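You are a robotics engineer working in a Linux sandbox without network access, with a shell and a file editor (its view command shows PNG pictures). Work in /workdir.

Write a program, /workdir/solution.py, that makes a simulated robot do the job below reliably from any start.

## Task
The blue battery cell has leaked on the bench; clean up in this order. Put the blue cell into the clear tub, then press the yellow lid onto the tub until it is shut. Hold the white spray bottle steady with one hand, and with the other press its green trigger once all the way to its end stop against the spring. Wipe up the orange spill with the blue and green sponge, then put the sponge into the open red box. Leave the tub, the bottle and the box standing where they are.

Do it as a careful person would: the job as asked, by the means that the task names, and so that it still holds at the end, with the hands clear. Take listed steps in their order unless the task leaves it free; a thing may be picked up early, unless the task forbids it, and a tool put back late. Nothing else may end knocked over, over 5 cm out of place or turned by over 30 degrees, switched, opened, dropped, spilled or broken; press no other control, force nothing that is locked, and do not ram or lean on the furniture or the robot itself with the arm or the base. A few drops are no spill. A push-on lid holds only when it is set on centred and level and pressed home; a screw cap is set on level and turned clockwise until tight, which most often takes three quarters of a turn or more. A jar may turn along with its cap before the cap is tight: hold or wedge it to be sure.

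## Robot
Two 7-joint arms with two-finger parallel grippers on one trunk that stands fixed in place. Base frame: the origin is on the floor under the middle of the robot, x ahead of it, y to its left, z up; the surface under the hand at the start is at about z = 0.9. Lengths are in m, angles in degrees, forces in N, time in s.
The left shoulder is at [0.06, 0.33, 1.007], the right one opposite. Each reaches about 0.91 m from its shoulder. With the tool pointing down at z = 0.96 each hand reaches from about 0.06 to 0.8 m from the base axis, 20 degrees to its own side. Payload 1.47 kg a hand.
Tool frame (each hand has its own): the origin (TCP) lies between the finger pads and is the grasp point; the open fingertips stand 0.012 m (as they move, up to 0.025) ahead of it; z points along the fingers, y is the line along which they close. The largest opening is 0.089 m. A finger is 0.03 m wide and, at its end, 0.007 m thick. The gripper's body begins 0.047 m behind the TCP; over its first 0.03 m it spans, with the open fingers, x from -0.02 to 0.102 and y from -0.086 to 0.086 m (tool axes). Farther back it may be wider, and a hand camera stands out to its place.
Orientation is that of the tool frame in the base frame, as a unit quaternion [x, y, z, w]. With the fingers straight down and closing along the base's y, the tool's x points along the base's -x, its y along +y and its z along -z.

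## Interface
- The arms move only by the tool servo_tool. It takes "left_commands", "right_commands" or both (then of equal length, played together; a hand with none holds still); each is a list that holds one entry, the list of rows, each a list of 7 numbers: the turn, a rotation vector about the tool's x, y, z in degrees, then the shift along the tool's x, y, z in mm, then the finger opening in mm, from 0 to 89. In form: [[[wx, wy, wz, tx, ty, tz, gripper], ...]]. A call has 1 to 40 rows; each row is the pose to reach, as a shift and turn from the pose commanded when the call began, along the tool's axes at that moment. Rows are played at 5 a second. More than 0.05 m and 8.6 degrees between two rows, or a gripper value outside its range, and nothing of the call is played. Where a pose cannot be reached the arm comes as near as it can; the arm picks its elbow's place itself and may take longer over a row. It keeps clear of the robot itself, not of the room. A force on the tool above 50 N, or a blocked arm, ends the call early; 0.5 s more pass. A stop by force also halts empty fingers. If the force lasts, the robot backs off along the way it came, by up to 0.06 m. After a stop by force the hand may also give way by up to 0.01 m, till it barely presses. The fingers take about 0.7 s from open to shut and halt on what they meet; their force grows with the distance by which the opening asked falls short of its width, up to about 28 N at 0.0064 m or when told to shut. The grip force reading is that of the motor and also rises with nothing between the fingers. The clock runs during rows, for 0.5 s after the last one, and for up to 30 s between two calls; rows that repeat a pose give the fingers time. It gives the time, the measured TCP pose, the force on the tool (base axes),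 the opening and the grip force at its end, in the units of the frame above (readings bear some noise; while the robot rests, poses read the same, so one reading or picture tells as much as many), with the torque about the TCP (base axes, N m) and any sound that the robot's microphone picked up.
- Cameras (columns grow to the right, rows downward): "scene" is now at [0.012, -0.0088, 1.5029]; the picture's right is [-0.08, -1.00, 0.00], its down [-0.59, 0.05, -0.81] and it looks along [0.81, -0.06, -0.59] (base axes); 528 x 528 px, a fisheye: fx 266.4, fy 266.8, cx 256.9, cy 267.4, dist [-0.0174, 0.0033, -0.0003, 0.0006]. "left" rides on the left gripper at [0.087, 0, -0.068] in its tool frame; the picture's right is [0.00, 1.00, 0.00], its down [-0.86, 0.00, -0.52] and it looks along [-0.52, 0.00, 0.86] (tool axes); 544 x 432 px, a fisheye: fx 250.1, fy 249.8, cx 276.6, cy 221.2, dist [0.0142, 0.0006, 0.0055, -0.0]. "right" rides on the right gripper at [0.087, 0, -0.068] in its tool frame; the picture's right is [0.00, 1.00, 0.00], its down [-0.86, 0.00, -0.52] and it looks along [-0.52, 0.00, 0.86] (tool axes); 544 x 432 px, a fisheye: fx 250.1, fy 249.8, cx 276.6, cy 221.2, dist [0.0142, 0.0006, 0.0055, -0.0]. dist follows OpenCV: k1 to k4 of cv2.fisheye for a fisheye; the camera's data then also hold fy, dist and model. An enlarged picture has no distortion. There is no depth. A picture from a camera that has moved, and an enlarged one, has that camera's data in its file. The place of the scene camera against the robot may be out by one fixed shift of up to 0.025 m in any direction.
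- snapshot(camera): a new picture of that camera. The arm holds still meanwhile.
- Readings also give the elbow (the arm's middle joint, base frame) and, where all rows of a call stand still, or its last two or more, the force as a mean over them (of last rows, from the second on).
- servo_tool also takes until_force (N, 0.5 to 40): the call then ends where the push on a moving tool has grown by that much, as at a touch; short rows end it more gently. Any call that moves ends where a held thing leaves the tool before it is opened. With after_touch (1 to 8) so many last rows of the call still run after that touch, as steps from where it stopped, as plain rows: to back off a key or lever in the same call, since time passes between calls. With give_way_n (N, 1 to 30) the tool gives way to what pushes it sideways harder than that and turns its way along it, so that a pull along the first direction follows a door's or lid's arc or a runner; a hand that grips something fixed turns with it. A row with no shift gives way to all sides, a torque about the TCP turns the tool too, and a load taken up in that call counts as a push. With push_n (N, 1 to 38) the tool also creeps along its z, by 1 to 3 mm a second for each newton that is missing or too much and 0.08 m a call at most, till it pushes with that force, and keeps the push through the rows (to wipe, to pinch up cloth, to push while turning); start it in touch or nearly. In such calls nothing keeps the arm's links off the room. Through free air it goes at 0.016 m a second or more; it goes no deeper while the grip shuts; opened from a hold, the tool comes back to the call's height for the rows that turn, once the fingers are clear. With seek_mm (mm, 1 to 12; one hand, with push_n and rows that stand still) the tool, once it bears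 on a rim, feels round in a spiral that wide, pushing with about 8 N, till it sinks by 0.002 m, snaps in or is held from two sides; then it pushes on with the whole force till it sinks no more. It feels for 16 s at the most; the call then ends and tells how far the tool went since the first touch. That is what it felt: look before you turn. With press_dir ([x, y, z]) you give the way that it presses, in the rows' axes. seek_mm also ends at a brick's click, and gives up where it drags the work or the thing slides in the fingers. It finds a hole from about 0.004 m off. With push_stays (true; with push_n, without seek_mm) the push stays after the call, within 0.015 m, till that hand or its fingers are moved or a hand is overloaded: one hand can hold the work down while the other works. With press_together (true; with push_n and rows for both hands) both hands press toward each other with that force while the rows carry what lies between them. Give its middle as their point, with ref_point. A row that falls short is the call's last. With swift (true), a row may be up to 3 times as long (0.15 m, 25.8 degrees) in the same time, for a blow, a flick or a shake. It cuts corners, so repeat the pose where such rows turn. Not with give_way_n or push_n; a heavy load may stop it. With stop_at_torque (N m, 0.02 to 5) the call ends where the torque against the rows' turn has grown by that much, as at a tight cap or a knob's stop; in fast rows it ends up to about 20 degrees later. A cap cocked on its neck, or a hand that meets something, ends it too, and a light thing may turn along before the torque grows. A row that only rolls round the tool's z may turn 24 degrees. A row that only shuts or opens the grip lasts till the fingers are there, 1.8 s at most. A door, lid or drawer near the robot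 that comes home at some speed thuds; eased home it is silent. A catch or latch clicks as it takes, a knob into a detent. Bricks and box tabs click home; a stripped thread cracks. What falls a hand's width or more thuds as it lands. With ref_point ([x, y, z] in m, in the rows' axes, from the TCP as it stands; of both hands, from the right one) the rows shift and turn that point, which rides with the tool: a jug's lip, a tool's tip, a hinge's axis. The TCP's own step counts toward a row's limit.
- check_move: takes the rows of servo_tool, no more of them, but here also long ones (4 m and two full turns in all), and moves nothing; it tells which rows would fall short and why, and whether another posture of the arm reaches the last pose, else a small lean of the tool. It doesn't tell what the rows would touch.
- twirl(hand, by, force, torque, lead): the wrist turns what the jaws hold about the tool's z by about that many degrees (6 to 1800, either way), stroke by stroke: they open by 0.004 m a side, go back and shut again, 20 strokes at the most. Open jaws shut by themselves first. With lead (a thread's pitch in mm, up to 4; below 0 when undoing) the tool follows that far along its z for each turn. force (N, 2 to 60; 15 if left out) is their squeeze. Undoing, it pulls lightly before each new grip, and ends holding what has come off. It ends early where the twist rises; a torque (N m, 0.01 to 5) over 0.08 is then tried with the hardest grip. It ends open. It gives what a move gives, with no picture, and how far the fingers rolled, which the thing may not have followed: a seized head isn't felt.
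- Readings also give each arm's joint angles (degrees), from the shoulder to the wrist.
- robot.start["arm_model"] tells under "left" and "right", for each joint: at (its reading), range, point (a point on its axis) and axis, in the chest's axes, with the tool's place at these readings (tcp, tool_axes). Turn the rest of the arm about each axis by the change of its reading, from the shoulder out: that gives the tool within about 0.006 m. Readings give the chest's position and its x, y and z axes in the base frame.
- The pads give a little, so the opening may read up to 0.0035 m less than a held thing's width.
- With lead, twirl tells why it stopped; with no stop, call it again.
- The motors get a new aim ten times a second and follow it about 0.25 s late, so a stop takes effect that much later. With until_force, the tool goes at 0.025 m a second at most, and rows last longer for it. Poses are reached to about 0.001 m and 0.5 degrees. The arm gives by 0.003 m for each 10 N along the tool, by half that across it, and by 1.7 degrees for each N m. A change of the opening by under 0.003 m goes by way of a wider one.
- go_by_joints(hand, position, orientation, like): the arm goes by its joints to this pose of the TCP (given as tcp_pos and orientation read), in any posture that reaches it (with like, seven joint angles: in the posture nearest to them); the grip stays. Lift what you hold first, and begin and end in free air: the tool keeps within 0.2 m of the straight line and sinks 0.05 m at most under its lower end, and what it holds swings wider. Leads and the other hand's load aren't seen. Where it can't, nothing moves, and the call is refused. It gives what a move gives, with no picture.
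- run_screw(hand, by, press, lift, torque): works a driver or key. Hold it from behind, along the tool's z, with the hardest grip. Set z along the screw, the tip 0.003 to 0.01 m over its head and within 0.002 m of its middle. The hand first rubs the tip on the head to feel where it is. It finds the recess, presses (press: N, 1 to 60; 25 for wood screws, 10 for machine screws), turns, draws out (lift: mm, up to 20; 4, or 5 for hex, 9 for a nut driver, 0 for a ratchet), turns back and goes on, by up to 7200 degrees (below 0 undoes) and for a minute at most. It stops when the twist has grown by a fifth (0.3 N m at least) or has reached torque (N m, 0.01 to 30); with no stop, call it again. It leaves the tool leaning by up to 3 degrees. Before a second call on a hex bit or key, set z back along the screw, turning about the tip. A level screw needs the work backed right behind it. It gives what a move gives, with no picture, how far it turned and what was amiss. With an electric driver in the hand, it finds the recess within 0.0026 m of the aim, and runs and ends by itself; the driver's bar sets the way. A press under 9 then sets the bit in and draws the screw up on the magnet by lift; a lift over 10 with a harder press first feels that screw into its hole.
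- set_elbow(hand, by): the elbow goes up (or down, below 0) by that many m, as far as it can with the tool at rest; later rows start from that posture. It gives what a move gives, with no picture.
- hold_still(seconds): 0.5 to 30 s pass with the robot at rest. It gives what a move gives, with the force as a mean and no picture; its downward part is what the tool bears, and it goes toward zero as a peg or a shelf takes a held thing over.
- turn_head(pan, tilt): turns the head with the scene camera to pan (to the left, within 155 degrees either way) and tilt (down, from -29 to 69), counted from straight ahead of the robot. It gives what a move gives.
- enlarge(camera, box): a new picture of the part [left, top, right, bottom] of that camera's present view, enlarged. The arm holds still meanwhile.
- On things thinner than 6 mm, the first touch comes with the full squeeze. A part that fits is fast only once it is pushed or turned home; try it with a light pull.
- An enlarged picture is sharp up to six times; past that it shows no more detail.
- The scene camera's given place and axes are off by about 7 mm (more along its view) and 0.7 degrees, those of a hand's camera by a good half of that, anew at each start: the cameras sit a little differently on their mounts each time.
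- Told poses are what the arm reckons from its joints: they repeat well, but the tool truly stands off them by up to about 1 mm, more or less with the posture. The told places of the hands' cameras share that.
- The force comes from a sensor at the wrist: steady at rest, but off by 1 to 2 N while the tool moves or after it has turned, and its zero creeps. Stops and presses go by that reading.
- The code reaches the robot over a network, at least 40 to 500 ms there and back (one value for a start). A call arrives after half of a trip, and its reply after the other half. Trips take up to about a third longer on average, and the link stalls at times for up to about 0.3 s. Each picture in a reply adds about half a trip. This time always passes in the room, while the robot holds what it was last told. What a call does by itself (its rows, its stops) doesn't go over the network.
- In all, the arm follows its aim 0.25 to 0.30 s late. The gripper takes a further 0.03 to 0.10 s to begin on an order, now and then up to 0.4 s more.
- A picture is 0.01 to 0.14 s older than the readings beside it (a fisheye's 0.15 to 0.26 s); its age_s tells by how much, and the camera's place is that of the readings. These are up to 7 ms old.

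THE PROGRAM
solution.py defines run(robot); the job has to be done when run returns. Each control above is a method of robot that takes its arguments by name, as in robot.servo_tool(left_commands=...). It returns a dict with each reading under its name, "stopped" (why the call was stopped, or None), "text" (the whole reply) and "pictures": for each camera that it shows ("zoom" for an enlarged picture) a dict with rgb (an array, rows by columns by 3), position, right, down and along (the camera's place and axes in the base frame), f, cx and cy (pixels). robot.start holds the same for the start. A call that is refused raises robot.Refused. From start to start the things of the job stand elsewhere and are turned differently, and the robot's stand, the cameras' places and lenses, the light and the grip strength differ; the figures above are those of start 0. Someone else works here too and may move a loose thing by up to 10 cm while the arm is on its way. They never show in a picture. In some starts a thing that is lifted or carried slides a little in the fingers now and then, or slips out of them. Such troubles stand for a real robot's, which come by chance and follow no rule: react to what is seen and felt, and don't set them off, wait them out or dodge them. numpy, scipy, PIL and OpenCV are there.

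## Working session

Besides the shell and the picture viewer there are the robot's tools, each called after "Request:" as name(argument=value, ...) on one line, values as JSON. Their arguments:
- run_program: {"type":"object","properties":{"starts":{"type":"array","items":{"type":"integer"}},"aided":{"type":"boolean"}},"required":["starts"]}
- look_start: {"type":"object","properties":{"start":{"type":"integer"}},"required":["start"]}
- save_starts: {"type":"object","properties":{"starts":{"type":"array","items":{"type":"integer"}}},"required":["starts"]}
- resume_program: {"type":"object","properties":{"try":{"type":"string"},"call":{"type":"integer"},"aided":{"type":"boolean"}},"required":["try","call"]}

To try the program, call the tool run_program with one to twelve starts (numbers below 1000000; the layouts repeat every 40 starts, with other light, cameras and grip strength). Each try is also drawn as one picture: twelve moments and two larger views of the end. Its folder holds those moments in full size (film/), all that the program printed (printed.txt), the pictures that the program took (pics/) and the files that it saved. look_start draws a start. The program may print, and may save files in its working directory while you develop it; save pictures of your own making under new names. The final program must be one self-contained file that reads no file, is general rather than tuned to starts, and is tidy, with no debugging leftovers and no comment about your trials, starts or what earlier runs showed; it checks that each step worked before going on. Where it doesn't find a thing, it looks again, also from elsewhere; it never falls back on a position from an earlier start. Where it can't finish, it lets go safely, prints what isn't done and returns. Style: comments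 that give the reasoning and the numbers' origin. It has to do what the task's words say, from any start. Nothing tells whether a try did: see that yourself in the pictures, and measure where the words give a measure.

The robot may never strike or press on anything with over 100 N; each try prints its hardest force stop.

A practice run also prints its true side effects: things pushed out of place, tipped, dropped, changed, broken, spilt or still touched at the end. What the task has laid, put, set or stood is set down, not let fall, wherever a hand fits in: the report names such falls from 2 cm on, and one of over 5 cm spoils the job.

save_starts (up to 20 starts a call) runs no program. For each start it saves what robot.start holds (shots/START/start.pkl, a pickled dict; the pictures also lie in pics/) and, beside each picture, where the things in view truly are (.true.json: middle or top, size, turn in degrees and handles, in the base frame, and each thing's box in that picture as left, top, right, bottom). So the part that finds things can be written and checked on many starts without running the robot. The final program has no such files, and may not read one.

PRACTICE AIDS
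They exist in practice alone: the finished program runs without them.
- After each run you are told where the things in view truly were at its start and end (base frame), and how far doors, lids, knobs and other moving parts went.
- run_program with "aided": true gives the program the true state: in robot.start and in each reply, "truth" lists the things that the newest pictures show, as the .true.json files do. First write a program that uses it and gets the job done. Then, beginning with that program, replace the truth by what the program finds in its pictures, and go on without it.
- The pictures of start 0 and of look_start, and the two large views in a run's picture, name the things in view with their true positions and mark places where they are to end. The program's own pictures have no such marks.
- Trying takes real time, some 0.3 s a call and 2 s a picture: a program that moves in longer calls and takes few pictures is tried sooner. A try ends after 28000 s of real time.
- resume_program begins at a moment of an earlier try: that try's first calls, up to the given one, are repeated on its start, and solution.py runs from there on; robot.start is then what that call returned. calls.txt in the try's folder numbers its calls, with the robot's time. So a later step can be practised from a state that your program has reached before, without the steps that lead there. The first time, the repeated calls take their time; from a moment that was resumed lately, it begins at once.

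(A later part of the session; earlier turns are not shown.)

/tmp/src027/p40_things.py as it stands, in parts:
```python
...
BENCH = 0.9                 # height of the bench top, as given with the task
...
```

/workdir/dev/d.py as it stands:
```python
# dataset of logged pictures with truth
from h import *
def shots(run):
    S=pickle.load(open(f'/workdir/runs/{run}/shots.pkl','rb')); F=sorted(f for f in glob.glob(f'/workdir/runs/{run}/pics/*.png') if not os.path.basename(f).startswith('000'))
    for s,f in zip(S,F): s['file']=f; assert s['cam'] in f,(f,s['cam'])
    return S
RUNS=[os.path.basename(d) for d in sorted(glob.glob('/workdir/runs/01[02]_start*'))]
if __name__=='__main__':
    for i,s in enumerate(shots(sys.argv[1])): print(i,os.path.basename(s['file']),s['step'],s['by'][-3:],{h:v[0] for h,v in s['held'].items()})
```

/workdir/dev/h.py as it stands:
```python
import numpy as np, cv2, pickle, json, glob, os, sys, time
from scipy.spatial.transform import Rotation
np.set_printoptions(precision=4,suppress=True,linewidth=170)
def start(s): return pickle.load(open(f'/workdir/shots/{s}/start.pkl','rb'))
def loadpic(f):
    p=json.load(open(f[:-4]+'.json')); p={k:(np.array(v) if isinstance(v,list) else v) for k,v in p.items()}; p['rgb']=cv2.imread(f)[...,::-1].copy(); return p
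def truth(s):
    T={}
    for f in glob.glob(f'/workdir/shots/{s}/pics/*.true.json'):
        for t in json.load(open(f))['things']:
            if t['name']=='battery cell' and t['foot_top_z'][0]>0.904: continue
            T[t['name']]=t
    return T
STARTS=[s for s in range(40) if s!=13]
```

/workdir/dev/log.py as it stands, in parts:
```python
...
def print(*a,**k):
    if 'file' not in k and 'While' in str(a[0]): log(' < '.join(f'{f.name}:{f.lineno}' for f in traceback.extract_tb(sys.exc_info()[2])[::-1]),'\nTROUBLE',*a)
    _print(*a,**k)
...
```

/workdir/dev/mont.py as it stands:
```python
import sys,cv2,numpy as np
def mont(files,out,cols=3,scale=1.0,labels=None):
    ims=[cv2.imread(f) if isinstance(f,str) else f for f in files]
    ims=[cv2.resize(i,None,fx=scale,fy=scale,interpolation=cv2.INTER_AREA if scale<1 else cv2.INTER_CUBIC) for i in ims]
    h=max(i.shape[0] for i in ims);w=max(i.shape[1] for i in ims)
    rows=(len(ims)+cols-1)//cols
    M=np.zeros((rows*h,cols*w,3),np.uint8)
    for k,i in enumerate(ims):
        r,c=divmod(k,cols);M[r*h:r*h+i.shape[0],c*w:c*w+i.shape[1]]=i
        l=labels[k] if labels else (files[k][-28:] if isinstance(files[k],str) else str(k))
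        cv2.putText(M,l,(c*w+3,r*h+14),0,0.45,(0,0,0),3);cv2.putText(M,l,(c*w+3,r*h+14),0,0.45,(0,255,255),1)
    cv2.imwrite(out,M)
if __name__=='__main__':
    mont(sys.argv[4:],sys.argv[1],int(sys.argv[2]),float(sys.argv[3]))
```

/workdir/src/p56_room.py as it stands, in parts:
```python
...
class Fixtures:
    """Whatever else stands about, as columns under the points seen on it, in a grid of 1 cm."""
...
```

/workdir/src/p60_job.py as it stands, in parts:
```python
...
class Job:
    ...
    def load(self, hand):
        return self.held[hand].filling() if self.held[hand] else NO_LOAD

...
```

```bash
cd /workdir; cat src/p74_spray.py src/p90_main.py src/p62_survey.py src/p56_room.py
```

```text
# ---------------------------------------------------------------- the spray

TRIGGER = np.array([0.046, 0.0, 0.209])     # near the trigger's free end, in the bottle's axes
STROKE = 0.017                              # how far that point travels to the end stop
AJAR = 0.05                                 # clears the collar, and leaves a finger room behind the trigger


def hold_runs(bottle, sideways=False):
    """Holds close to the trigger's height, so that its push cannot tip the bottle: by the flat
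    sides of the head, from any side that is square to them, or by the collar from behind. A hold
    on the collar from the side blocks the trigger, but does for carrying."""
    tilt, roll = grid(np.arange(-60, 91, 15), (0, 180))
    head = tool(0 * tilt, tilt, roll), np.tile([-0.012, 0, 0.249], (len(tilt), 1)), np.abs(tilt - 20) / 150
    az, tilt, roll, z = grid(np.arange(-105, 106, 7.5) if sideways else (-30, -15, 15, 30), (60, 68, 75, 82, 90), (0, 180), (0.208, 0.199))
    collar = tool(az, tilt, roll), z[:, None] * UP, 0.8 + np.minimum(np.abs(az), 45) / 60 + 30 * (0.208 - z)
    R, pads, cost = (np.concatenate(both) for both in zip(head, collar))
    p, R = bottle.p + (pads - 0.013 * R[:, :, 2]) @ bottle.R.T, bottle.R @ R
    return [(p, R), (p - 0.07 * R[:, :, 2], R)], cost


def trigger_runs(bottle):
    """Shut fingers, flat, push the trigger back: with their tip where they come from the front,
    with their corner or their side where they come from the side."""
    slant, tilt, roll = grid(np.arange(-120, 121, 10), (90, 75, 60, 105), (90, -90))
    R = bottle.R @ tool(180 + slant, tilt, roll)
    back = -bottle.R[:, 0]
    side = 0.015 * np.clip(np.abs(slant) / 40, 0, 1) * np.sign(R[:, :, 0] @ back)
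    depth = tip_ahead(0.0) - 0.012 * np.clip((np.abs(slant) - 50) / 30, 0, 1)
    p = bottle.p + bottle.R @ TRIGGER - side[:, None] * R[:, :, 0] - depth[:, None] * R[:, :, 2]
    cost = (np.abs(slant) / 100) ** 3 + np.abs(tilt - 90) / 60
    return [(p + (STROKE + 0.004) * back, R), (p, R), (p - 0.035 * back, R)], cost


def choose_hold(job, bottle):
    """The hand and the hold that leave the other hand the best way to the trigger, or None.
    A hold that has been tried in vain counts as worse."""
    options = []
    (holds, hold_cost), (pushes, push_cost) = hold_runs(bottle), trigger_runs(bottle)
    for hand in HANDS:
        if job.plan.reach(OTHER[hand], pushes, 0.0, push_cost, skip=("bottle",), other=None):
            for cost, i, postures in job.alone(hand, holds, AJAR, hold_cost, skip=("bottle",), keep=8):
                holder = np.concatenate(job.plan.body(hand, postures[0], 0.024))
                for more, _, _ in job.plan.reach(OTHER[hand], pushes, 0.0, push_cost, skip=("bottle",), other=holder):
                    options.append((cost + more + 1.5 * job.holds_tried.count((hand, i)), hand, i))
    return min(options, default=None)


def push_trigger(job, hand):
    """One stroke. The spring takes 5 N at first and 11 N at the end, so 15 N after a full travel
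    is the end stop. The holding hand works against what its own arm gives."""
    rig, holder, bottle = job.rig, OTHER[hand], job.things["bottle"]
    poses, cost = trigger_runs(bottle)
    back = -bottle.R[:, 0]
    rig.fingers(hand, 0.0)
    i = job.go(hand, job.plan.reach(hand, poses, 0.0, cost, skip=("bottle",)), "to the trigger")
    p, R = poses[1][0][i], poses[1][1][i]
    rig.move(hand, (p - 0.010 * back, R), speed=0.05, rest=3)
    zero, anchor, (steady, axes) = rig.force(hand), rig.pose(holder)[0], rig.aim[holder]
    depth, force, touch, against = -0.010, 0.0, None, 0.0
    while force < 15 and depth < 0.05:
        depth += 0.004 if force < 8.5 else 0.002
        against += 0.7 * (rig.pose(holder)[0] - anchor) @ back
        stopped = rig.rows({hand: [(p + depth * back, R, 0.0)] * 3, holder: [(steady - against * back, axes, 0.0)] * 3})
        force, apart = (zero - rig.force(hand)) @ back, (rig.pose(hand)[0] - rig.pose(holder)[0]) @ back
        touch = apart if touch is None and force > 2 else touch
        if stopped:
            break
    rig.rows({hand: [(p + d * back, R, 0.0) for d in np.linspace(depth, -0.035, 7)[1:]],
              holder: [(steady - s * against * back, axes, 0.0) for s in (0.6, 0.3, 0, 0, 0, 0)]})
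    if force < 13 or apart - touch < 0.011:
        raise Trouble(f"the trigger did not go to its stop: {force:.0f} N at the end")
    job.sprayed = True


def hold_bottle(job, hand, runs, skip=("bottle",)):
    """Shuts a hand on the bottle's head; gives the run, whose first pose is the hold."""
    job.rig.fingers(hand, AJAR)
    run = job.approach(hand, "bottle", runs, AJAR, skip)
    job.rig.move(hand, run[-1])
    job.rig.move(hand, run[0], until_force=4)
    if not 0.018 < job.rig.fingers(hand, 0.0) < 0.036:
        job.rig.fingers(hand, AJAR)
        job.rig.move(hand, run[-1], speed=0.08)
        raise Trouble("the fingers did not close on the bottle's head")
    return run


def carry_runs(job, bottle, goal):
    """It hangs only 15 mm high, so that it stays standing should it slip."""
    ((p, R), (over, _)), cost = hold_runs(bottle, True)
    shift, lift = goal - bottle.p, 0.015 * UP
    poses = [p, p + lift, p + shift + lift, p + shift, over + shift, over]
    return [(place, R) for place in poses], np.where(job.plan.hand_room(p, R, AJAR) > 0.002, cost, np.inf)


def carrier(job, goal):
    """What it costs to carry the bottle straight to a goal, and the hand that does it."""
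    bottle = job.things["bottle"]
    room = job.plan.room(bottle.filling() + np.linspace(0, 1, 12)[:, None, None] * np.append(goal - bottle.p, 0), ("bench", "bottle"))
    poses, cost = carry_runs(job, bottle, goal)
    cost = cost + (0 if room.min() > min(room[0], room[-1], 0.013) - 0.003 else np.inf)
    return min((cheapest(job.alone(hand, poses, AJAR, cost, skip=("bottle", "carried"))), hand) for hand in HANDS)


def carry_bottle(job, goal):
    hand = carrier(job, goal)[1]
    _, lifted, hanging, (down, _), away, _ = hold_bottle(job, hand, lambda bottle: carry_runs(job, bottle, goal), ("bottle", "carried"))
    try:
        job.rig.move(hand, lifted, hanging, speed=0.05)
        job.lower(hand, down, force=6)      # it weighs 8 N
    finally:
        job.rig.fingers(hand, AJAR)
        job.note(Thing("bottle", job.things["bottle"].p + at_height(job.rig.pose(hand)[0] - lifted[0], 0), job.things["bottle"].R))
    job.rig.move(hand, away, speed=0.08)


def within_reach(job):
    """The nearest free place, off the spill, where both hands get at the bottle, and to and from which it can be carried."""
    bottle = job.things["bottle"]
    places = sheet(bottle.p, 0.36, 0.03).reshape(-1, 3)
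    near, far = np.sort([np.linalg.norm(places - arm.shoulder, axis=1) for arm in job.rig.arms.values()], 0)
    there = bottle.filling() + np.column_stack([places - bottle.p, 0 * far])[:, None]
    room = job.plan.room(there, ("bench", "bottle"))
    dry = gap(there, np.column_stack([job.spill + 0.03 * UP, 0 * job.spill[:, 0]])) > 0.005
    for i in np.argsort(np.linalg.norm(places - bottle.p, axis=1) + 2 * np.maximum(0, far - 0.8) + 2 * np.maximum(0, 0.35 - near)):
        if far[i] < 0.93 and room[i] > 0.02 and dry[i] and job.bench.inside(places[i]) > 0.07 and np.isfinite(carrier(job, places[i])[0]):
            job.note(Thing("bottle", places[i], bottle.R))
            serves = choose_hold(job, job.things["bottle"]) and np.isfinite(carrier(job, bottle.p)[0])
            job.note(bottle)
            if serves:
                return places[i]
    raise Trouble("the two hands cannot both reach the bottle")


def look_at_bottle(job):
    """Its white head hides the green parts from above, so it is looked at from two sides."""
    job.inspect("bottle", slant=50, unlike=[job.inspect("bottle", slant=50)])
    return job.things["bottle"]


def spray(job):
    """A bottle that only one hand can reach is brought nearer for this, and put back afterwards."""
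    if not job.sprayed:      # only once, whatever goes wrong afterwards
        choice = choose_hold(job, look_at_bottle(job))
        if not choice:
            job.bottle_home = job.bottle_home or job.things["bottle"]
            carry_bottle(job, within_reach(job))
            choice = choose_hold(job, look_at_bottle(job))
        if not choice:
            raise Trouble("the two hands cannot both reach the bottle")
        _, hand, index = choice
        job.holds_tried.append((hand, index))

        def runs(bottle):
            poses, cost = hold_runs(bottle)
            return poses, np.where(np.arange(len(cost)) == index, cost, np.inf)

        _, over = hold_bottle(job, hand, runs)
        try:
            push_trigger(job, OTHER[hand])
            job.park(OTHER[hand])
        finally:
            job.rig.fingers(hand, AJAR)
            job.rig.glide(hand, over, speed=0.08)
    for _ in range(3):
        if not job.bottle_home or np.linalg.norm(look_at_bottle(job).p - job.bottle_home.p) < 0.015:
            return
        carry_bottle(job, job.bottle_home.p)
    raise Trouble("the bottle is not back in its place")

# ---------------------------------------------------------------- the whole job

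STEPS = [("look over the bench", survey), ("put the cell into the tub", tub_the_cell), ("shut the tub", shut_the_tub),
         ("spray once", spray), ("wipe up the spill", wipe), ("put the sponge into the box", box_the_sponge)]


def take_stock(job):
    """After a mishap: notes what has slipped from the hands, and takes them clear."""
    job.rig.call("hold_still", seconds=1.0)
    for hand in HANDS:
        held, (p, R) = job.held[hand], job.rig.pose(hand)
        if held and not job.holds(hand):
            job.rig.fingers(hand, job.rig.width(hand) + 0.01)
            job.held[hand] = None
            z, axes, _ = resting(held.name)[0]
            job.things[held.name] = Thing(held.name, at_height(p + R @ held.p, BENCH + z), axes)
            job.lost.add(held.name)
        job.back_off(hand)


def look_again(job):
    """Looks all round for what is lost, and else closely where it was last. With nothing lost,
    it may be a mistake in the map that bars the way, so that is made anew."""
    for hand in HANDS:
        job.park(hand)
    own = look_round(job)
    if not job.lost:
        map_fixtures(job, own)
    for name in sorted(job.lost):
        last = job.things[name].p
        if not job.find(name, [view for views in own.values() for view in views[::3]], last, 1.0,
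                        lambda places: 1 / (1 + ((places - last) ** 2).sum(-1) / 0.6 ** 2)):
            job.inspect(name)


def persist(job, what, step):
    """Tries a step up to ten times; every step takes up the work from where things stand."""
    for attempt in range(10):
        try:
            if attempt:
                take_stock(job)
            if step not in (survey, stand_clear) and (job.lost or attempt % 3 == 2):
                look_again(job)
            return step(job) or True
        except Trouble as trouble:
            print(f"While trying to {what}: {trouble}")
    return False


def stand_clear(job):
    """Sets down whatever is still in a hand, and parks both."""
    take_stock(job)
    for hand in HANDS:
        if job.held[hand]:
            set_down(job, hand)
    for hand in HANDS:
        job.park(hand)


def run(robot):
    job = Job(robot)
    todo = list(STEPS)
    while todo and persist(job, *todo[0]):
        todo.pop(0)
    persist(job, "take the hands clear", stand_clear)
    print("Not done: " + "; ".join(what for what, _ in todo) if todo else "All done.")

# ---------------------------------------------------------------- looking over the bench

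def scan(job, hand, cameras, R, cost):
    """Takes a hand's camera to the best of these places and gives three pictures from there,
    7 cm apart in a triangle, so that an edge of any direction shows its distance."""
    places, corners = cameras - R @ CAMERA, ring(0.04, 0, 3)
    found = job.plan.reach(hand, [(places + corner, R) for corner in corners], job.rig.opening[hand], cost, job.load(hand))
    i = job.go(hand, found, "to a lookout")
    views = [job.view(hand)]
    for corner in corners[1::-1]:
        job.rig.move(hand, (places[i] + corner, R[i]))
        views.append(job.view(hand))
    return views


def near_lookout(job, hand, drift):
    """Fingers down, half a metre over the near edge: this shows the near half of the bench."""
    x, y, az = grid((0.28, 0.22, 0.16), (0.3, 0.36), (0, -15, 15))
    cameras = np.column_stack([x, y * (1 if hand == "left" else -1), 0 * x + BENCH + 0.5]) + drift
    return scan(job, hand, cameras, tool(az), np.abs(az) / 30 + 5 * (y - x))


def far_lookout(job, hand, middle):
    """Camera on top and as far out as the arm goes, to one side of the middle: the far half."""
    ahead, aside, tilt, az = grid(np.arange(-0.3, 0.11, 0.05), (0.28, 0.2, 0.1), (30, 40, 50), (0, -20, 20))
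    way = azimuth(middle)
    cameras = at_height(middle, BENCH + 0.48) + ahead[:, None] * heading(way) + aside[:, None] * heading(way + (90 if hand == "left" else -90))
    return scan(job, hand, cameras, tool(way + az, tilt, 180), tilt / 40 + np.abs(az) / 40 - 8 * (ahead + aside))


def look_round(job):
    """Each hand's pictures from its near and its far lookout. Every further round looks from
    places 8 cm off in a new direction, so what was hidden may show."""
    drift = 0.08 * heading(140 * job.rounds) * (job.rounds > 0)
    job.rounds += 1
    views = {hand: near_lookout(job, hand, drift) for hand in sorted(HANDS, key=lambda h: -abs(job.rig.pose(h)[0][1]))}
    if job.bench is None:
        find_things(job, ("box", "lid", "sponge"), [own[0] for own in views.values()])
    middle = np.mean([thing.p for thing in job.things.values()] or [(0.55, 0, BENCH)], 0) + drift
    for hand in sorted(HANDS, key=lambda h: np.linalg.norm(middle - job.rig.arms[h].shoulder)):
        views[hand] += far_lookout(job, hand, middle)
    return views


def find_things(job, names, views):
    """Notes those of the named things that show anywhere in the views. The things of one job lie
    together, so a place 0.8 m from the others counts half; that rules out look-alikes in the room."""
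    for name in names:
        middle = np.mean([thing.p for thing in job.things.values()] or [(0.55, 0, BENCH)], 0)
        job.find(name, views, middle, 1.0, lambda places: 1 / (1 + ((places - middle) ** 2).sum(-1) / 0.8 ** 2))


def map_fixtures(job, own):
    """Notes what else stands in the way, from each hand's views. A thin part may be missed in one
    round, so the map before stays in force as well. Gives the gaps in the bench's plane."""
    triples = [views[k:k + 3] for views in own.values() for k in (0, 3)]
    points, gaps = map(np.vstack, zip(*[edge_points(triple[k:] + triple[:k]) for triple in triples for k in range(3)]))
    for arm in job.rig.arms.values():
        # An arm's root hides what stands close before it, so what shows to either side is joined up.
        apart = np.linalg.norm((points - arm.shoulder)[:, :2], axis=1)
        near = points[(apart > 0.085) & (apart < 0.2) & (points[:, 2] > arm.shoulder[2] - 0.03)]
        a, b = job.plan.random.choice(near, (2, 6 * len(near)))
        points = np.vstack([points, a + job.plan.random.random((len(a), 1)) * (b - a)])
        points = points[np.linalg.norm((points - arm.shoulder)[:, :2], axis=1) > 0.085]      # this is the arm's own foot
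    job.plan.obstacles["fixtures"] = job.plan.obstacles.get("fixtures", [])[-1:] + [Fixtures(points, job.things.values())]
    return gaps


def survey(job):
    """Finds the bench, the things, the spill, and everything else that stands in the way."""
    for hand in HANDS:
        job.rig.fingers(hand, OPEN)
    own = look_round(job)
    for hand, views in own.items():
        error = mount_error(views)
        job.mount[hand] = job.mount[hand] + error
        for view in views:
            view.p = view.p + view.tool[1] @ error
    views = [view for views in own.values() for view in views[::3]]
    job.things, job.bench, job.plan.obstacles = Things(), None, {"bench": job.plan.obstacles["bench"]}
    find_things(job, ("box", "lid", "sponge"), views)
    job.bench = find_bench(views, np.array([job.things[name].p for name in ("box", "lid", *job.things)]), map_fixtures(job, own))
    job.plan.obstacles["bench"] = job.bench.solids()
    find_things(job, ("sponge", "bottle", "cell", "tub"), views)
    places, wet = find_spill(views, job.bench.p, 0.8, 0.004)
    patches, _ = ndimage.label(wet & (job.bench.inside(places) > 0))
    sizes = np.bincount(patches[patches > 0], minlength=1)
    missing = [name for name in PARTS if name not in job.things] + ["spill"] * int(sizes.max() < 20)
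    if missing:
        raise Trouble("not found: " + ", ".join(missing))
    job.spill = places[patches == sizes.argmax()]

# ---------------------------------------------------------------- the bench, its fixtures and the spill

def edge_points(views):
    """Places of the edges that three pictures from nearby viewpoints show. Each pixel of the first
    is tried at all distances from 0.2 to 2 m, a pixel of parallax apart, against the other two.
    Also gives the places where lines of sight pass through the bench's plane to something lower."""
    for view in views:
        view.layers["detail"] = np.tanh(8 * (blur(view.layers["grey"], 0.7) - blur(view.layers["grey"], 3)))
    own = views[0].layers
    rows, columns = own["grey"].shape
    rays = views[0].rays(np.dstack(np.meshgrid(np.arange(0, columns, 2), np.arange(0, rows, 2))))
    step, misses = 0.06, []
    for nearness in np.arange(0.5, 5, step):
        seen, free = np.swapaxes([view.sample(views[0].p + rays / nearness, "detail", "free") for view in views[1:]], 0, 1)
        miss = sum(blur(np.abs(other - own["detail"][::2, ::2]), 1.5) * shown for other, shown in zip(seen, free > 0.5))
        # One witness counts for less than two, and what both have hidden might match, too.
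        misses.append(np.choose((free > 0.5).sum(0), [0.55, np.minimum(2 * miss + 0.1, 0.55), miss]).astype(np.float32))
    misses = np.array(misses)
    best = misses[1:-1].argmin(0) + 1
    before, least, after = (np.take_along_axis(misses, best[None] + k, 0)[0] for k in (-1, 0, 1))
    rival = np.where(np.abs(np.arange(len(misses))[:, None, None] - best) > 2, misses, 9).min(0)
    sure = (least < 0.6 * rival) & (own["free"][::2, ::2] > 0.5)
    # A match counts where its neighbours agree, and only on the edge itself, not in its halo.
    agree = sum(np.roll(sure, k, (0, 1)) & (np.abs(np.roll(best, k, (0, 1)) - best) < 2) for k in zip(*np.mgrid[-2:3, -2:3].reshape(2, -1)))
    slope = np.hypot(*np.gradient(blur(own["grey"], 1)))
    sure &= (agree > 12) & (slope > np.maximum(0.015, 0.6 * cv2.dilate(slope, np.ones((7, 7)))))[::2, ::2]
    nearness = 0.5 + step * (best + (before - after) / (2 * np.maximum(before, after) - 2 * least + 1e-6))
    # The distance is unsure by 15 mm at 1 m, growing with its square. Taking the far end of that
    # sinks marks on the bench into it.
    distance = 1 / nearness[sure, None]
    points = views[0].p + rays[sure] * (distance + 0.015 * distance ** 2)
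    down = rays[sure][points[:, 2] < BENCH - 0.12]
    return points[distance[:, 0] < 0.9], views[0].p + down * (BENCH - views[0].p[2]) / down[:, 2:]


class Fixtures:
    """Whatever else stands about, as columns under the points seen on it, in a grid of 1 cm."""
    LOW, CELLS = np.array([-0.3, -1.3, BENCH - 0.04]), np.array([160, 260, 64])

    def __init__(self, points, things):
        self.points = points[points[:, 2] > BENCH + 0.012]
        for thing in things:      # what was seen in a thing of the job, or within 2 cm of it, is that thing
            for solid in thing.solids():
                self.points = self.points[Solid(solid.centre, solid.axes, solid.half, solid.corner).distance(self.points) > 0.02]
        count = np.histogramdd(100 * (self.points - self.LOW), [np.arange(n + 1) for n in self.CELLS])[0]
        filled = (count > 0) & (27 * ndimage.uniform_filter(count, 3) > 9.5)      # lone points are mismatches
        filled = np.maximum.accumulate(filled[..., ::-1], -1)[..., ::-1]
        self.field = ndimage.distance_transform_edt(~filled, 0.01) if filled.any() else np.ones(self.CELLS)

    def distance(self, P):
        cells = 100 * (P.reshape(-1, 3) - self.LOW) - 0.5
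        return ndimage.map_coordinates(self.field, cells.T, order=1, mode="nearest").reshape(P.shape[:-1])


def edge_contrast(views, lines, out, apart):
    """How much brighter it is just inside each line of points than outside. A camera beyond the
    line also sees the bench's side, whose lower edge misleads, so it counts for little."""
    steps = shown = 0.0
    for view in views:
        (inner, free), (outer, also) = (view.sample(lines + side * apart * out, "grey", "free") for side in (-1, 1))
        weight = free * also * np.where(((view.p - lines) * out).sum(-1) < 0, 1.0, 0.25)
        steps += (weight * np.clip(np.log((inner + 0.1) / (outer + 0.1)), -0.1, 0.3)).sum(-1)
        shown += weight.sum(-1)
    return steps / np.maximum(shown, 0.25 * len(views) * lines.shape[-2])


def find_bench(views, points, gaps):
    """The rectangle round the points, and short of the gaps, whose sides stand out best against the darker floor."""
    def side(az):
        out, along = heading(az), heading(az + 90)
        depths = (points @ out).max() + np.arange(0.01, 0.8, 0.005)
        span = np.linspace((points @ along).min() - 0.1, (points @ along).max() + 0.1, 60)
        contrast = edge_contrast(views, depths[:, None, None] * out + span[:, None] * along + BENCH * UP, out, 0.005)
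        contrast -= 0.001 * np.searchsorted(np.sort(gaps[(gaps @ along > span[0]) & (gaps @ along < span[-1]) & (gaps @ out > depths[0])] @ out), depths)
        best = (contrast + 0.1 * depths).argmax()      # a row of dark things on the bench looks like an edge, too
        return contrast[best], depths[best]

    yaw = max(np.arange(0, 90, 0.5), key=lambda yaw: sum(side(yaw + az)[0] ** 2 for az in (0, 90, 180, 270)))
    high, low = np.reshape([side(yaw + az)[1] for az in (0, 90, 180, 270)], (2, 2))
    return Bench(turn(2, yaw)[:2, :2] @ (high - low) / 2, yaw, (high + low) / 2)


def refine_edge(bench, view, p):
    """Shifts the bench so that its edge nearest to p lies where this close view shows it, if it does."""
    out, shifts = bench.outward(p), np.arange(-0.025, 0.025, 0.001)
    line = at_height(p, BENCH) + bench.inside(p) * out + np.linspace(-0.14, 0.14, 57)[:, None] * np.cross(UP, out)
    contrast = edge_contrast([view], line + shifts[:, None, None] * out, out, 0.002)
    if contrast.max() > 0.1:
        bench.p = bench.p + np.median(shifts[contrast > 0.9 * contrast.max()]) * out


def find_spill(views, middle, half, step):
    """The points of a square on the bench that are orange in most of the views that show them.
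    Gaps of 12 mm are filled, since a glare may lie on the liquid."""
    places = sheet(at_height(middle, BENCH), half, step)
    orange, free = np.swapaxes([view.sample(places, "orange", "free") for view in views], 0, 1)
    wet = (orange * free).sum(0) > 0.45 * np.maximum(free.sum(0), 0.5 * len(views))
    return places, ndimage.binary_fill_holes(wet | ndimage.binary_closing(wet, iterations=round(0.006 / step)))
```

```bash
cd /workdir; cat dev/log.py | head -70; ls runs/029_start21 runs/029_start21/film; cat dev/t38.py; sed -n '/^31[0-9] /p;/^32[0-3] /p' runs/029_start21/log.txt | cut -c1-130
```

```text
import pickle,time,traceback,sys
np.set_printoptions(precision=4,suppress=True,linewidth=200)
LOG=open('log.txt','w'); SHOTS=[]; TRUTH={}; STATE={'n':0,'step':'start'}
def log(*a): print(*a,file=LOG,flush=True)
def upd(r):
    T=r.get('truth') or []
    for t in T:
        if t['name']=='tub lid' and 'tray' not in STATE: o,R=dev_frame(t); STATE['tray']=(o+R@[0.835,0.36,0])[:2]
    for t in T:
        if t['name']=='battery cell' and 0.9045<t['foot_top_z'][0]<0.912 and np.linalg.norm(np.array(t['centre'][:2])-STATE.get('tray',np.array(t['centre'][:2])))<0.13: continue
        o=TRUTH.get(t['name'])
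        if o and (np.linalg.norm(np.array(o['centre'])-t['centre'])>0.0015 or o.get('now')!=t.get('now')): log('      moved',t['name'],o['centre'],'->',t['centre'],'tilt',t.get('tilt'),'yaw',t.get('yaw'),t.get('now',''))
        TRUTH[t['name']]=t
_call=Rig.call
def call(s,name,**a):
    try: r=_call(s,name,**a)
    except Refusal as e: log('   REFUSED',str(e)[:250]); raise
    STATE['n']+=1
    h=a.get('hand') or ('left' if 'left_commands' in a else 'right' if 'right_commands' in a else None)
    if h and h+'_tcp_pos' in r:
        extra=[l for l in r['text'].split('\n') if not l.startswith(('t:','left_','right_','chest','head','left joints','right joints','stopped in'))]
        dq=np.abs(np.array(r[h+'_joint angles'])-a['like']).max().round() if 'like' in a else ''
        log(STATE['n'],name[:5],h[0],r['t'],r[h+'_tcp_pos'],'F',r[h+'_force'],'w',r[h+'_grip_width'],r[h+'_finger_force'],dq,(r['stopped'] or '')[:120],*extra)
    elif name!='hold_still': log(STATE['n'],name,a,len(SHOTS))
    upd(r); return r
Rig.call=call
_view=Job.view
def view(job,cam):
    v=_view(job,cam); v.index=len(SHOTS)
    SHOTS.append(dict(n=STATE['n'],cam=cam,step=STATE['step'],by=[f.name for f in traceback.extract_stack()[-6:-1]],truth=dict(TRUTH),mount=job.mount[cam],
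        things={k:(t.p,t.R) for k,t in job.things.items()},
        state={k:v for k,v in job.rig.state.items() if k not in('pictures','truth','text')},held={h:(v.name,v.p,v.R) for h,v in job.held.items() if v}))
    pickle.dump(SHOTS,open('shots.pkl','wb')); return v
Job.view=view
_note=Job.note
def note(job,t):
    T=TRUTH.get(NAMES[t.name]); e=''
    if T: T=true_thing(t.name,T); e=f"err {np.round(1000*(t.p-T.p))} {wrap(azimuth(t.R[:,0])-azimuth(T.R[:,0]),180 if t.name=='sponge' else 360):.0f}"
    log('   note',t.name,t.p,f'{azimuth(t.R[:,0]):.0f} up {t.R[2].round(1)}',e); _note(job,t)
Job.note=note
_persist=persist
def persist(job,what,step):
    STATE['step']=step.__name__; STATE['job']=job; log('==',step.__name__,f'cpu {time.process_time():.0f}')
    if step.__name__=='survey': upd(job.rig.robot.start)
    return _persist(job,what,step)
_print=print
def print(*a,**k):
    if 'file' not in k and 'While' in str(a[0]): log(' < '.join(f'{f.name}:{f.lineno}' for f in traceback.extract_tb(sys.exc_info()[2])[::-1]),'\nTROUBLE',*a)
    _print(*a,**k)
_find=Job.find
def find(job,name,views,middle,radius,*a):
    ok=_find(job,name,views,middle,radius,*a); log('   find',name,[getattr(v,'index',None) for v in views],radius,ok,f'q {match(job.things[name],job.unmixed(name,views)):.2f}' if name!='tub' and name in job.things else f"q {STATE.get('qt',0):.2f}"); return ok
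Job.find=find
_spot=Job.spot
def spot(job,name,view):
    ok=_spot(job,name,view)
    if name!='tub': log('   spot',name,view.index,ok,f'q {match(job.things[name],job.unmixed(name,[view])):.2f}')
    return ok
Job.spot=spot
_ft=find_tub
def find_tub(*a):
    r=_ft(*a); STATE['qt']=r[1]; return r
runs/029_start21:
calls.txt
film
film.png
log.txt
pics
printed.txt
shots.pkl
solution.py

runs/029_start21/film:
00_0s.png
01_38s.png
02_93s.png
03_132s.png
04_167s.png
05_235s.png
06_298s.png
07_410s.png
08_508s.png
09_697s.png
10_832s.png
11_949s.png
from v import *
r=sys.argv[1]; S=shots(r); idx=[i for i,s in enumerate(S) if s['by'][-1]=='scan']; ims=[]; L=[]
class J: pass
for k in range(0,len(idx),12)[:int(sys.argv[2])]:
    ss=[S[i] for i in idx[k:k+12]]; M={s['cam']:s['mount'] for s in S[-20:]}
    own={h:[mk(s,M.get(h,s['mount'])) for s in ss if s['cam']==h] for h in HANDS}
    j=J(); j.rig=J(); j.rig.arms=ARMS; j.plan=J(); j.plan.obstacles={}; j.plan.random=np.random.default_rng(0); j.things={n:Thing(n,*v) for n,v in S[idx[k+11]+1]['things'].items()}
    map_fixtures(j,own); F=j.plan.obstacles['fixtures'][0]; pickle.dump(F.points,open(f'/tmp/fx{k}.pkl','wb'))
    H=(F.field==0).sum(-1)*0.01-0.04; H=H[25:135,60:210][::-1,::-1]
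    im=cv2.applyColorMap((np.clip(H/0.26,0,1)*255).astype(np.uint8),cv2.COLORMAP_TURBO); im=cv2.resize(im,None,fx=5,fy=5,interpolation=cv2.INTER_NEAREST)
    for a in ARMS.values(): cv2.circle(im,(int((0.8-a.shoulder[1])*500),int((1.05-a.shoulder[0])*500)),42,(255,255,255),1)
    ims.append(im); L.append(str(idx[k]))
mont(ims,"/tmp/m_"+r+".png",2,1,L)
311 snapshot {'camera': 'left'} 43
312 servo l 571.4 [0.6163, 0.1908, 1.2201] F [0.3, 0.0, -0.3] w 0.0497 0.0  
313 servo l 574.9 [0.6505, 0.1893, 1.1594] F [0.1, 0.0, 0.0] w 0.0497 0.0  
314 servo l 576.2 [0.6506, 0.1897, 1.1594] F [0.4, 0.6, 0.2] w 0.0239 27.6  
315 servo l 578.6 [0.7129, 0.1895, 1.1739] F [0.0, -0.3, -7.3] w 0.0239 28.2  
316 servo l 579.7 [0.7128, 0.1896, 1.1742] F [0.0, -0.1, -8.0] w 0.0239 28.1  
317 servo l 582.4 [0.7127, 0.1899, 1.1596] F [0.0, 0.7, -4.1] w 0.0239 28.2  stopped in row 9 (left hand): the force on the tool c
318 servo l 583.4 [0.7128, 0.1898, 1.1599] F [-0.3, 0.2, -0.1] w 0.0497 0.0  
319 servo l 585.1 [0.6775, 0.1914, 1.2205] F [0.0, 0.6, -0.3] w 0.0497 0.0  
320 servo l 586.9 [0.6431, 0.1914, 1.2813] F [0.3, 0.1, 0.2] w 0.0497 0.0  
321 servo l 589.5 [0.6547, 0.2214, 1.222] F [0.6, 1.0, -0.8] w 0.0497 0.1  stopped in row 8 (left hand): the arm was blocked (uppe
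322 servo l 591.4 [0.6452, 0.1926, 1.2808] F [0.5, 0.7, 0.0] w 0.0497 0.0   the left upper arm leant on something, up to 46 N hard
```

View /workdir/runs/029_start21/film.png

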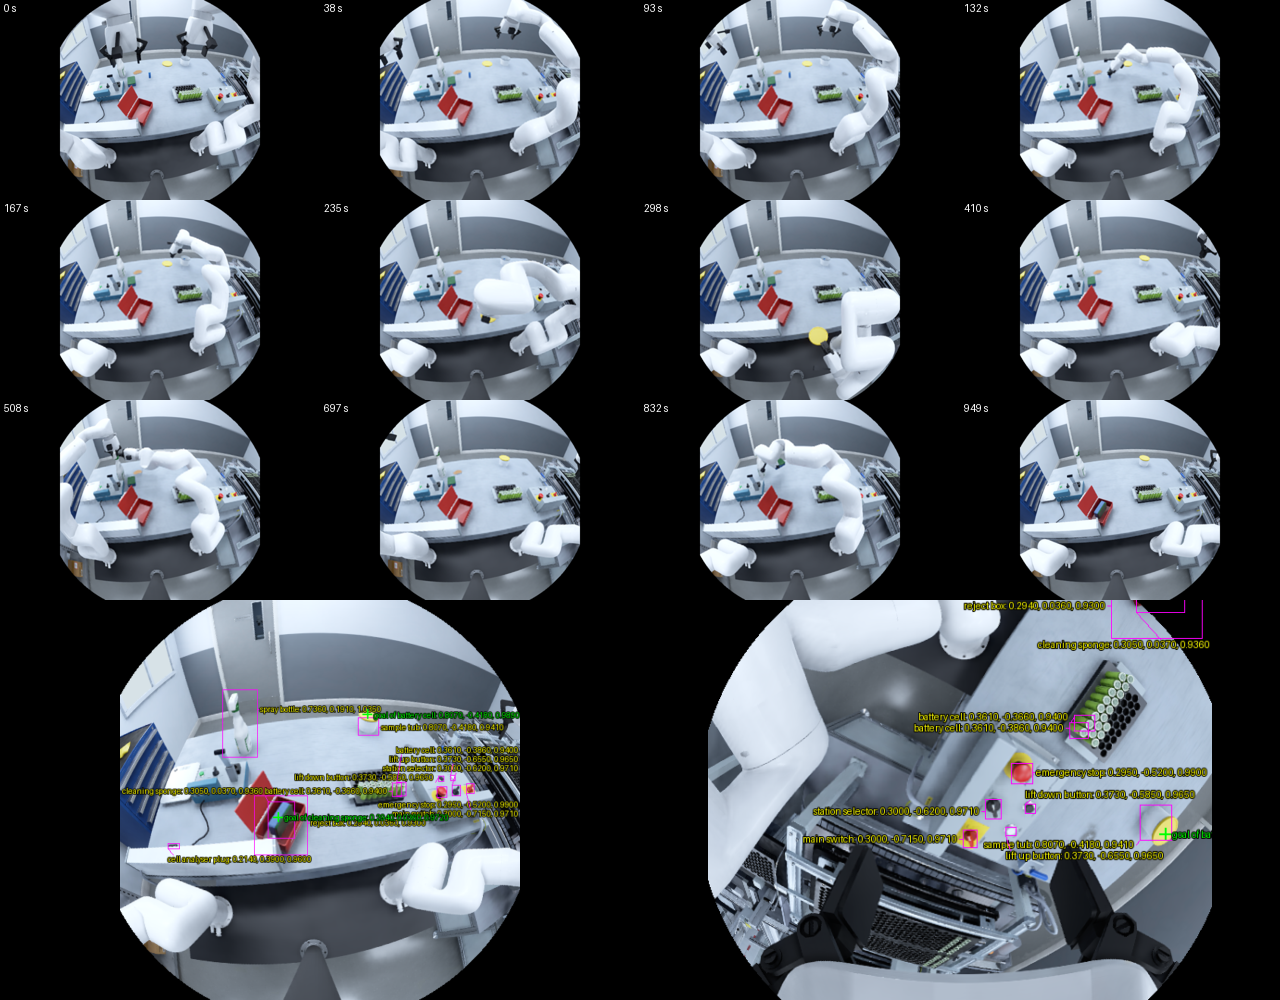

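```bash
cd /workdir/dev; export OMP_NUM_THREADS=1 OPENBLAS_NUM_THREADS=1; cat v.py | head -40; time python t38.py 029_start21 2; cat > t40.py <<'E'
from v import *
for k in (0,12):
    try: P=pickle.load(open(f'/tmp/fx{k}.pkl','rb'))
    except Exception as e: print(e); continue
    F=Fixtures(P,[]); H=(F.field==0).sum(-1)*0.01-0.04+BENCH
    print(k); np.set_printoptions(linewidth=220)
    print('y    ',' '.join(f'{-1.3+0.01*j+0.005:4.2f}' for j in range(140,186,2)))
    for i in range(40,54): print(f'{-0.3+0.01*i+0.005:.3f}',' '.join(f'{H[i,j]:4.2f}' if H[i,j]>0.9 else '  . ' for j in range(140,186,2)))
E
python t40.py
```

```text
from d import *
for f in sorted(glob.glob('/workdir/src/p*.py')):
    if 'p9' not in f: exec(compile(open(f).read(),f,'exec'))
exec(open('/workdir/dev/fix.py').read())
from mont import mont
_st=start(1); ARMS={h:Arm(_st['arm_model'][h],np.array(_st['chest position'])) for h in HANDS}
def tpose(s,h): return np.array(s['state'][h+'_tcp_pos']),Rotation.from_quat(s['state'][h+'_orientation']).as_matrix()
def mk(s,mount=np.zeros(3),load=True):
    sp=[]
    for h in HANDS:
        p,R=tpose(s,h); sp.append(placed(sight_spheres(s['state'][h+'_grip_width']),p,R))
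        if h in s['held'] and load: n,a,B=s['held'][h]; sp.append(placed(placed(FILLING[n]+(0,0,0,0.008),a,B),p,R))
        sp+=[placed(x,*f) for x,f in zip(LINK_SPHERES,ARMS[h].frames(s['state'][h+'_joint angles']))][:2 if h==s['cam'] else 3]
    pic=loadpic(s['file']); v=View(pic,tpose(s,s['cam']),mount).without(*sp); v.rgb=pic['rgb']; return v
def overlay(v):
    im=np.dstack([np.clip(v.layers['grey']*130,0,255)]*3)
    for c,col in dict(red=(0,0,255),orange=(0,140,255),yellow=(0,255,255),green=(0,255,0),blue=(255,80,0)).items():
        m=v.layers[c][...,None]; im=im*(1-m)+m*np.array(col)
    f=v.layers['free'][...,None]; return (im*(0.6+0.4*f)+(1-f)*np.array([70,0,70])).clip(0,255).astype(np.uint8)
0
y     0.11 0.12 0.14 0.16 0.18 0.20 0.22 0.24 0.27 0.29 0.31 0.33 0.35 0.37 0.38 0.40 0.42 0.44 0.46 0.48 0.51 0.53 0.55
0.105   .    .    .    .    .    .    .    .    .    .    .    .    .    .    .    .    .    .    .    .    .    .    . 
0.115   .    .    .    .    .    .    .    .    .    .    .    .    .    .    .    .    .    .    .    .    .    .    . 
0.125   .    .    .    .    .    .    .    .    .    .    .    .    .    .    .    .    .    .    .    .    .    .    . 
0.135   .    .    .    .    .    .    .    .    .    .    .    .    .    .    .    .    .    .    .    .    .    .    . 
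0.145 1.02 1.02 1.02 1.02 1.02 1.02 1.02 1.02   .    .    .    .    .    .    .    .    .    .    .    .    .    .    . 
0.155 1.02 1.02 1.02 1.02 1.02 1.02 1.02 1.02 1.02 1.02 1.02 1.02 1.02 1.02 1.02 1.02 1.02 1.02 1.02 1.02 1.02 1.02 1.02
0.165   .    .    .    .    .  1.02 1.01   .  1.02 1.01   .    .    .    .    .  1.01 1.01 1.01 1.01 1.01   .    .    . 
0.175   .    .    .    .    .    .    .  1.01 1.01 1.01 1.01   .    .    .    .  1.01   .  1.00   .    .    .    .    . 
0.185   .    .    .    .    .    .    .    .    .    .  1.01 1.00 1.00   .    .  1.00 1.00   .    .    .    .    .    . 
0.195   .    .    .    .    .    .    .    .    .    .    .  1.00 1.00   .    .  1.00   .    .    .    .    .    .    . 
0.205 0.94 0.94   .  0.94 0.94 0.93 0.93 0.93 0.93   .    .    .    .  0.99 0.99 0.99   .    .    .    .    .    .    . 
0.215 0.94 0.94   .  0.94 0.94 0.94   .  0.93 0.93 0.92 0.93   .  0.92   .  0.99 0.98   .    .    .    .    .    .    . 
0.225   .    .    .    .  0.94 0.94 0.93 0.93 0.93 0.93 0.93   .  0.92   .  0.97 0.98   .    .    .    .    .  0.93   . 
0.235   .    .    .    .    .    .    .    .    .    .    .    .    .    .  0.99 0.99   .    .    .    .    .    .    . 
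12
y     0.11 0.12 0.14 0.16 0.18 0.20 0.22 0.24 0.27 0.29 0.31 0.33 0.35 0.37 0.38 0.40 0.42 0.44 0.46 0.48 0.51 0.53 0.55
0.105   .    .    .    .    .    .    .    .    .    .    .    .    .    .    .    .    .    .    .    .    .    .    . 
0.115   .    .    .    .    .    .    .    .    .    .    .    .    .    .    .    .    .    .    .    .    .    .    . 
0.125   .    .    .    .    .    .    .    .    .    .    .    .    .    .    .    .    .    .    .    .    .    .    . 
0.135   .    .    .    .    .    .    .    .    .    .    .    .    .    .    .    .    .    .    .    .    .    .    . 
0.145   .    .  0.99   .    .    .    .    .    .    .    .    .    .    .    .    .  1.00   .    .  1.00 1.00   .    . 
0.155   .    .    .  1.00 1.00   .    .    .    .    .    .    .    .    .    .    .  1.00 1.00 1.00 1.00 1.00 1.01 1.01
0.165   .    .    .    .    .  1.00   .    .    .    .    .    .    .    .    .  1.00 1.00 1.00 1.00 1.01   .    .    . 
0.175   .    .    .    .    .  1.01   .    .    .  1.01   .    .    .  1.00 1.01 1.00 1.00 1.01 1.01   .    .    .    . 
0.185   .    .    .    .    .    .    .    .    .    .  1.00 1.01 1.01 1.01 1.01 1.00 1.00 1.01 1.01 1.01   .    .    . 
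0.195   .    .    .    .    .    .  1.01   .  1.01 1.01 1.01 1.01 1.00 1.00 1.02 1.00 1.00 1.01 1.01   .    .    .    . 
0.205 1.01 1.01 1.01 1.01 1.01 1.01 1.02 1.01 1.01 1.01 1.01 1.02 1.02 1.02 1.02 1.02 1.02 1.02 1.02 1.02 1.02   .    . 
0.215 1.01 1.01 1.01   .  1.01 1.01   .  1.00 1.01 1.01 1.01 1.01 1.01 1.00 1.00 1.00 1.01 1.02   .  1.01 1.01   .    . 
0.225   .    .    .    .    .    .    .    .    .    .    .    .    .    .    .  0.98 1.01   .    .    .    .    .    . 
0.235   .    .    .    .    .    .    .    .    .    .    .    .    .    .  0.98 0.98   .    .    .    .    .    .    . 
real	0m47.113s
user	0m27.839s
sys	0m1.784s
```

```bash
cd /workdir/dev; export OMP_NUM_THREADS=1 OPENBLAS_NUM_THREADS=1; sed -n 1,60p mock.py; grep -n 'note bottle' ../runs/029_start21/log.txt | cut -c1-120 | tail -12
```

```text
# kinematic dry run of the planning on saved layouts: python3 mock.py [starts]   (env STEPS=...)
from h import *
import traceback
SRC=sorted(glob.glob('/workdir/src/p*.py'))
for f in SRC:
    if 'p9' not in f: exec(compile(open(f).read(),f,'exec'))
exec(open('/workdir/dev/fix.py').read())
SP=pickle.load(open('/workdir/dev/spills.pkl','rb'))
LIDS={0:(0.88,-0.2,90),21:(0.83,-0.25,90),8:(0.52,0.3,-90),31:(0.52,0.3,-90)}
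class V0: pass
def _view(job,hand):
    v=V0(); p,R=job.rig.pose(hand); v.p=p+R@CAMERA; return v
Job.view=_view
Job.spot=lambda job,name,view:True
def fit(t,*a,**k): return t
def match(*a): return 1
def refine_edge(*a): pass
def lid_has_turned(*a): return False
def spill_left(job,hand): job.face(hand,job.spill.mean(0)); return job.spill[:0]
def sponge_in_box(job,view): return np.linalg.norm((job.things['sponge'].p-job.things['box'].p)[:2])<0.06
class Done(Exception): pass
_pt=push_trigger
def push_trigger(j,h):
    try: _pt(j,h)
    except Done: j.rig.move(h,j.rig.pose(h)[0]+0.025*j.things['bottle'].R[:,0]); j.sprayed=True
class Bot:
    class Refused(Exception): pass
    def __init__(s,st): s.start=dict(st); s.st={k:v for k,v in st.items() if k not in('pictures','arm_model')}; s.st.update(stopped=None,text='snap'); s.legs=0; s.nul=0; s.deg=0; s.nrows=0
    def set(s,h,q):
        p,R=s.job.rig.arms[h].pose(q); s.st=dict(s.st); s.st[h+'_joint angles']=q; s.st[h+'_tcp_pos']=p; s.st[h+'_orientation']=Rotation.from_matrix(R).as_quat()
    def hold_still(s,seconds): return s.st
    def go_by_joints(s,hand,position,orientation,like):
        s.nul+=1; s.deg+=np.abs(np.array(like)-s.st[hand+'_joint angles']).max(); s.set(hand,np.array(like)); s.st['stopped']=None; return s.st
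    def servo_tool(s,until_force=None,**k):
        if len([c for c in k if 'commands' in c])==2: raise Done()
        h='left' if 'left_commands' in k else 'right'; arm=s.job.rig.arms[h]; q=np.array(s.st[h+'_joint angles']); p0,R0=s.job.rig.aim[h]
        for r in k[h+'_commands'][0]:
            s.nrows+=1; s.legs+=1
            q,miss=arm.follow(q,p0+R0@np.array(r[3:6])/1000,R0@Rotation.from_rotvec(r[:3],degrees=True).as_matrix())
            if miss>0.002 or arm.slack(q)<0: s.warn.add(f'short:{s.step}')
        s.set(h,q); g=r[6]/1000; held=s.job.held[h]
        s.st[h+'_grip_width']=max(g,{'shut_the_tub':0.009,'tub_the_cell':0.018,'spray':0.024}.get(s.step,0.0))
        s.st[h+'_finger_force']=4
        s.st['stopped']='touch' if until_force in(1.5,2,2.5,22) else None
        return s.st
def setup(n):
    T=truth(n); bot=Bot(start(n)); job=Job(bot); bot.job=job; bot.warn=set(); bot.step='survey'
    if n in LIDS: T['tub lid']={'centre':[*LIDS[n][:2],0.905],'yaw':LIDS[n][2],'foot_top_z':[0.9,0.909]}
    dev_world(job,T['tub lid'])
    for k,v in NAMES.items(): job.note(true_thing(k,T[v]))
    job.spill=SP[n][::2]
    for h in HANDS: bot.set(h,job.parking(h)[0][2][0]); job.rig.state=bot.st; job.rig.aim[h]=job.rig.pose(h)
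    return bot,job
_ho=hand_over
def hand_over(job,giver,offers):
    _ho(job,giver,offers); h=job.held[OTHER[giver]]; p,R=job.rig.pose(OTHER[giver]); job.rig.robot.info.append(f'{giver[0]}>a{np.degrees(np.arcsin(abs(h.R[2,0])-1e-9)):.0f} z{p[2]:.2f}')
def _tr(name,fmt):
    f=globals()[name]
    def g(job,*a): job.rig.robot.info.append(fmt(job,*a)); return f(job,*a)
    globals()[name]=g
319:   note bottle [0.7305 0.1903 0.9   ] -2 up [0. 0. 1.] err [ 2. -1.  0.] 0
323:   note bottle [0.73   0.1904 0.9   ] -2 up [0. 0. 1.] err [ 1. -1.  0.] 0
334:   note bottle [0.6708 0.1896 0.9   ] -2 up [0. 0. 1.] err [1. 0. 0.] 0
339:   note bottle [0.6705 0.1901 0.9   ] -6 up [0. 0. 1.] err [1. 1. 0.] -4
344:   note bottle [0.6705 0.189  0.9   ] -1 up [0. 0. 1.] err [ 1. -0.  0.] 1
349:   note bottle [0.6702 0.189  0.9   ] -1 up [0. 0. 1.] err [ 1. -0.  0.] 1
380:   note bottle [0.6695 0.1891 0.9   ] -2 up [0. 0. 1.] err [ 1. -1.  0.] -1
388:   note bottle [0.669 0.19  0.9  ] -2 up [0. 0. 1.] err [ 0. -0.  0.] -1
396:   note bottle [0.6686 0.19   0.9   ] -2 up [0. 0. 1.] err [ 0. -0.  0.] -1
407:   note bottle [0.7313 0.1893 0.9   ] -2 up [0. 0. 1.] err [-0. -2.  0.] 0
468:   note bottle [0.7325 0.1901 0.9   ] -4 up [0. 0. 1.] err [ 1. -1.  0.] -2
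477:   note bottle [0.7325 0.1901 0.9   ] -2 up [0. 0. 1.] err [ 1. -1.  0.] 0
```

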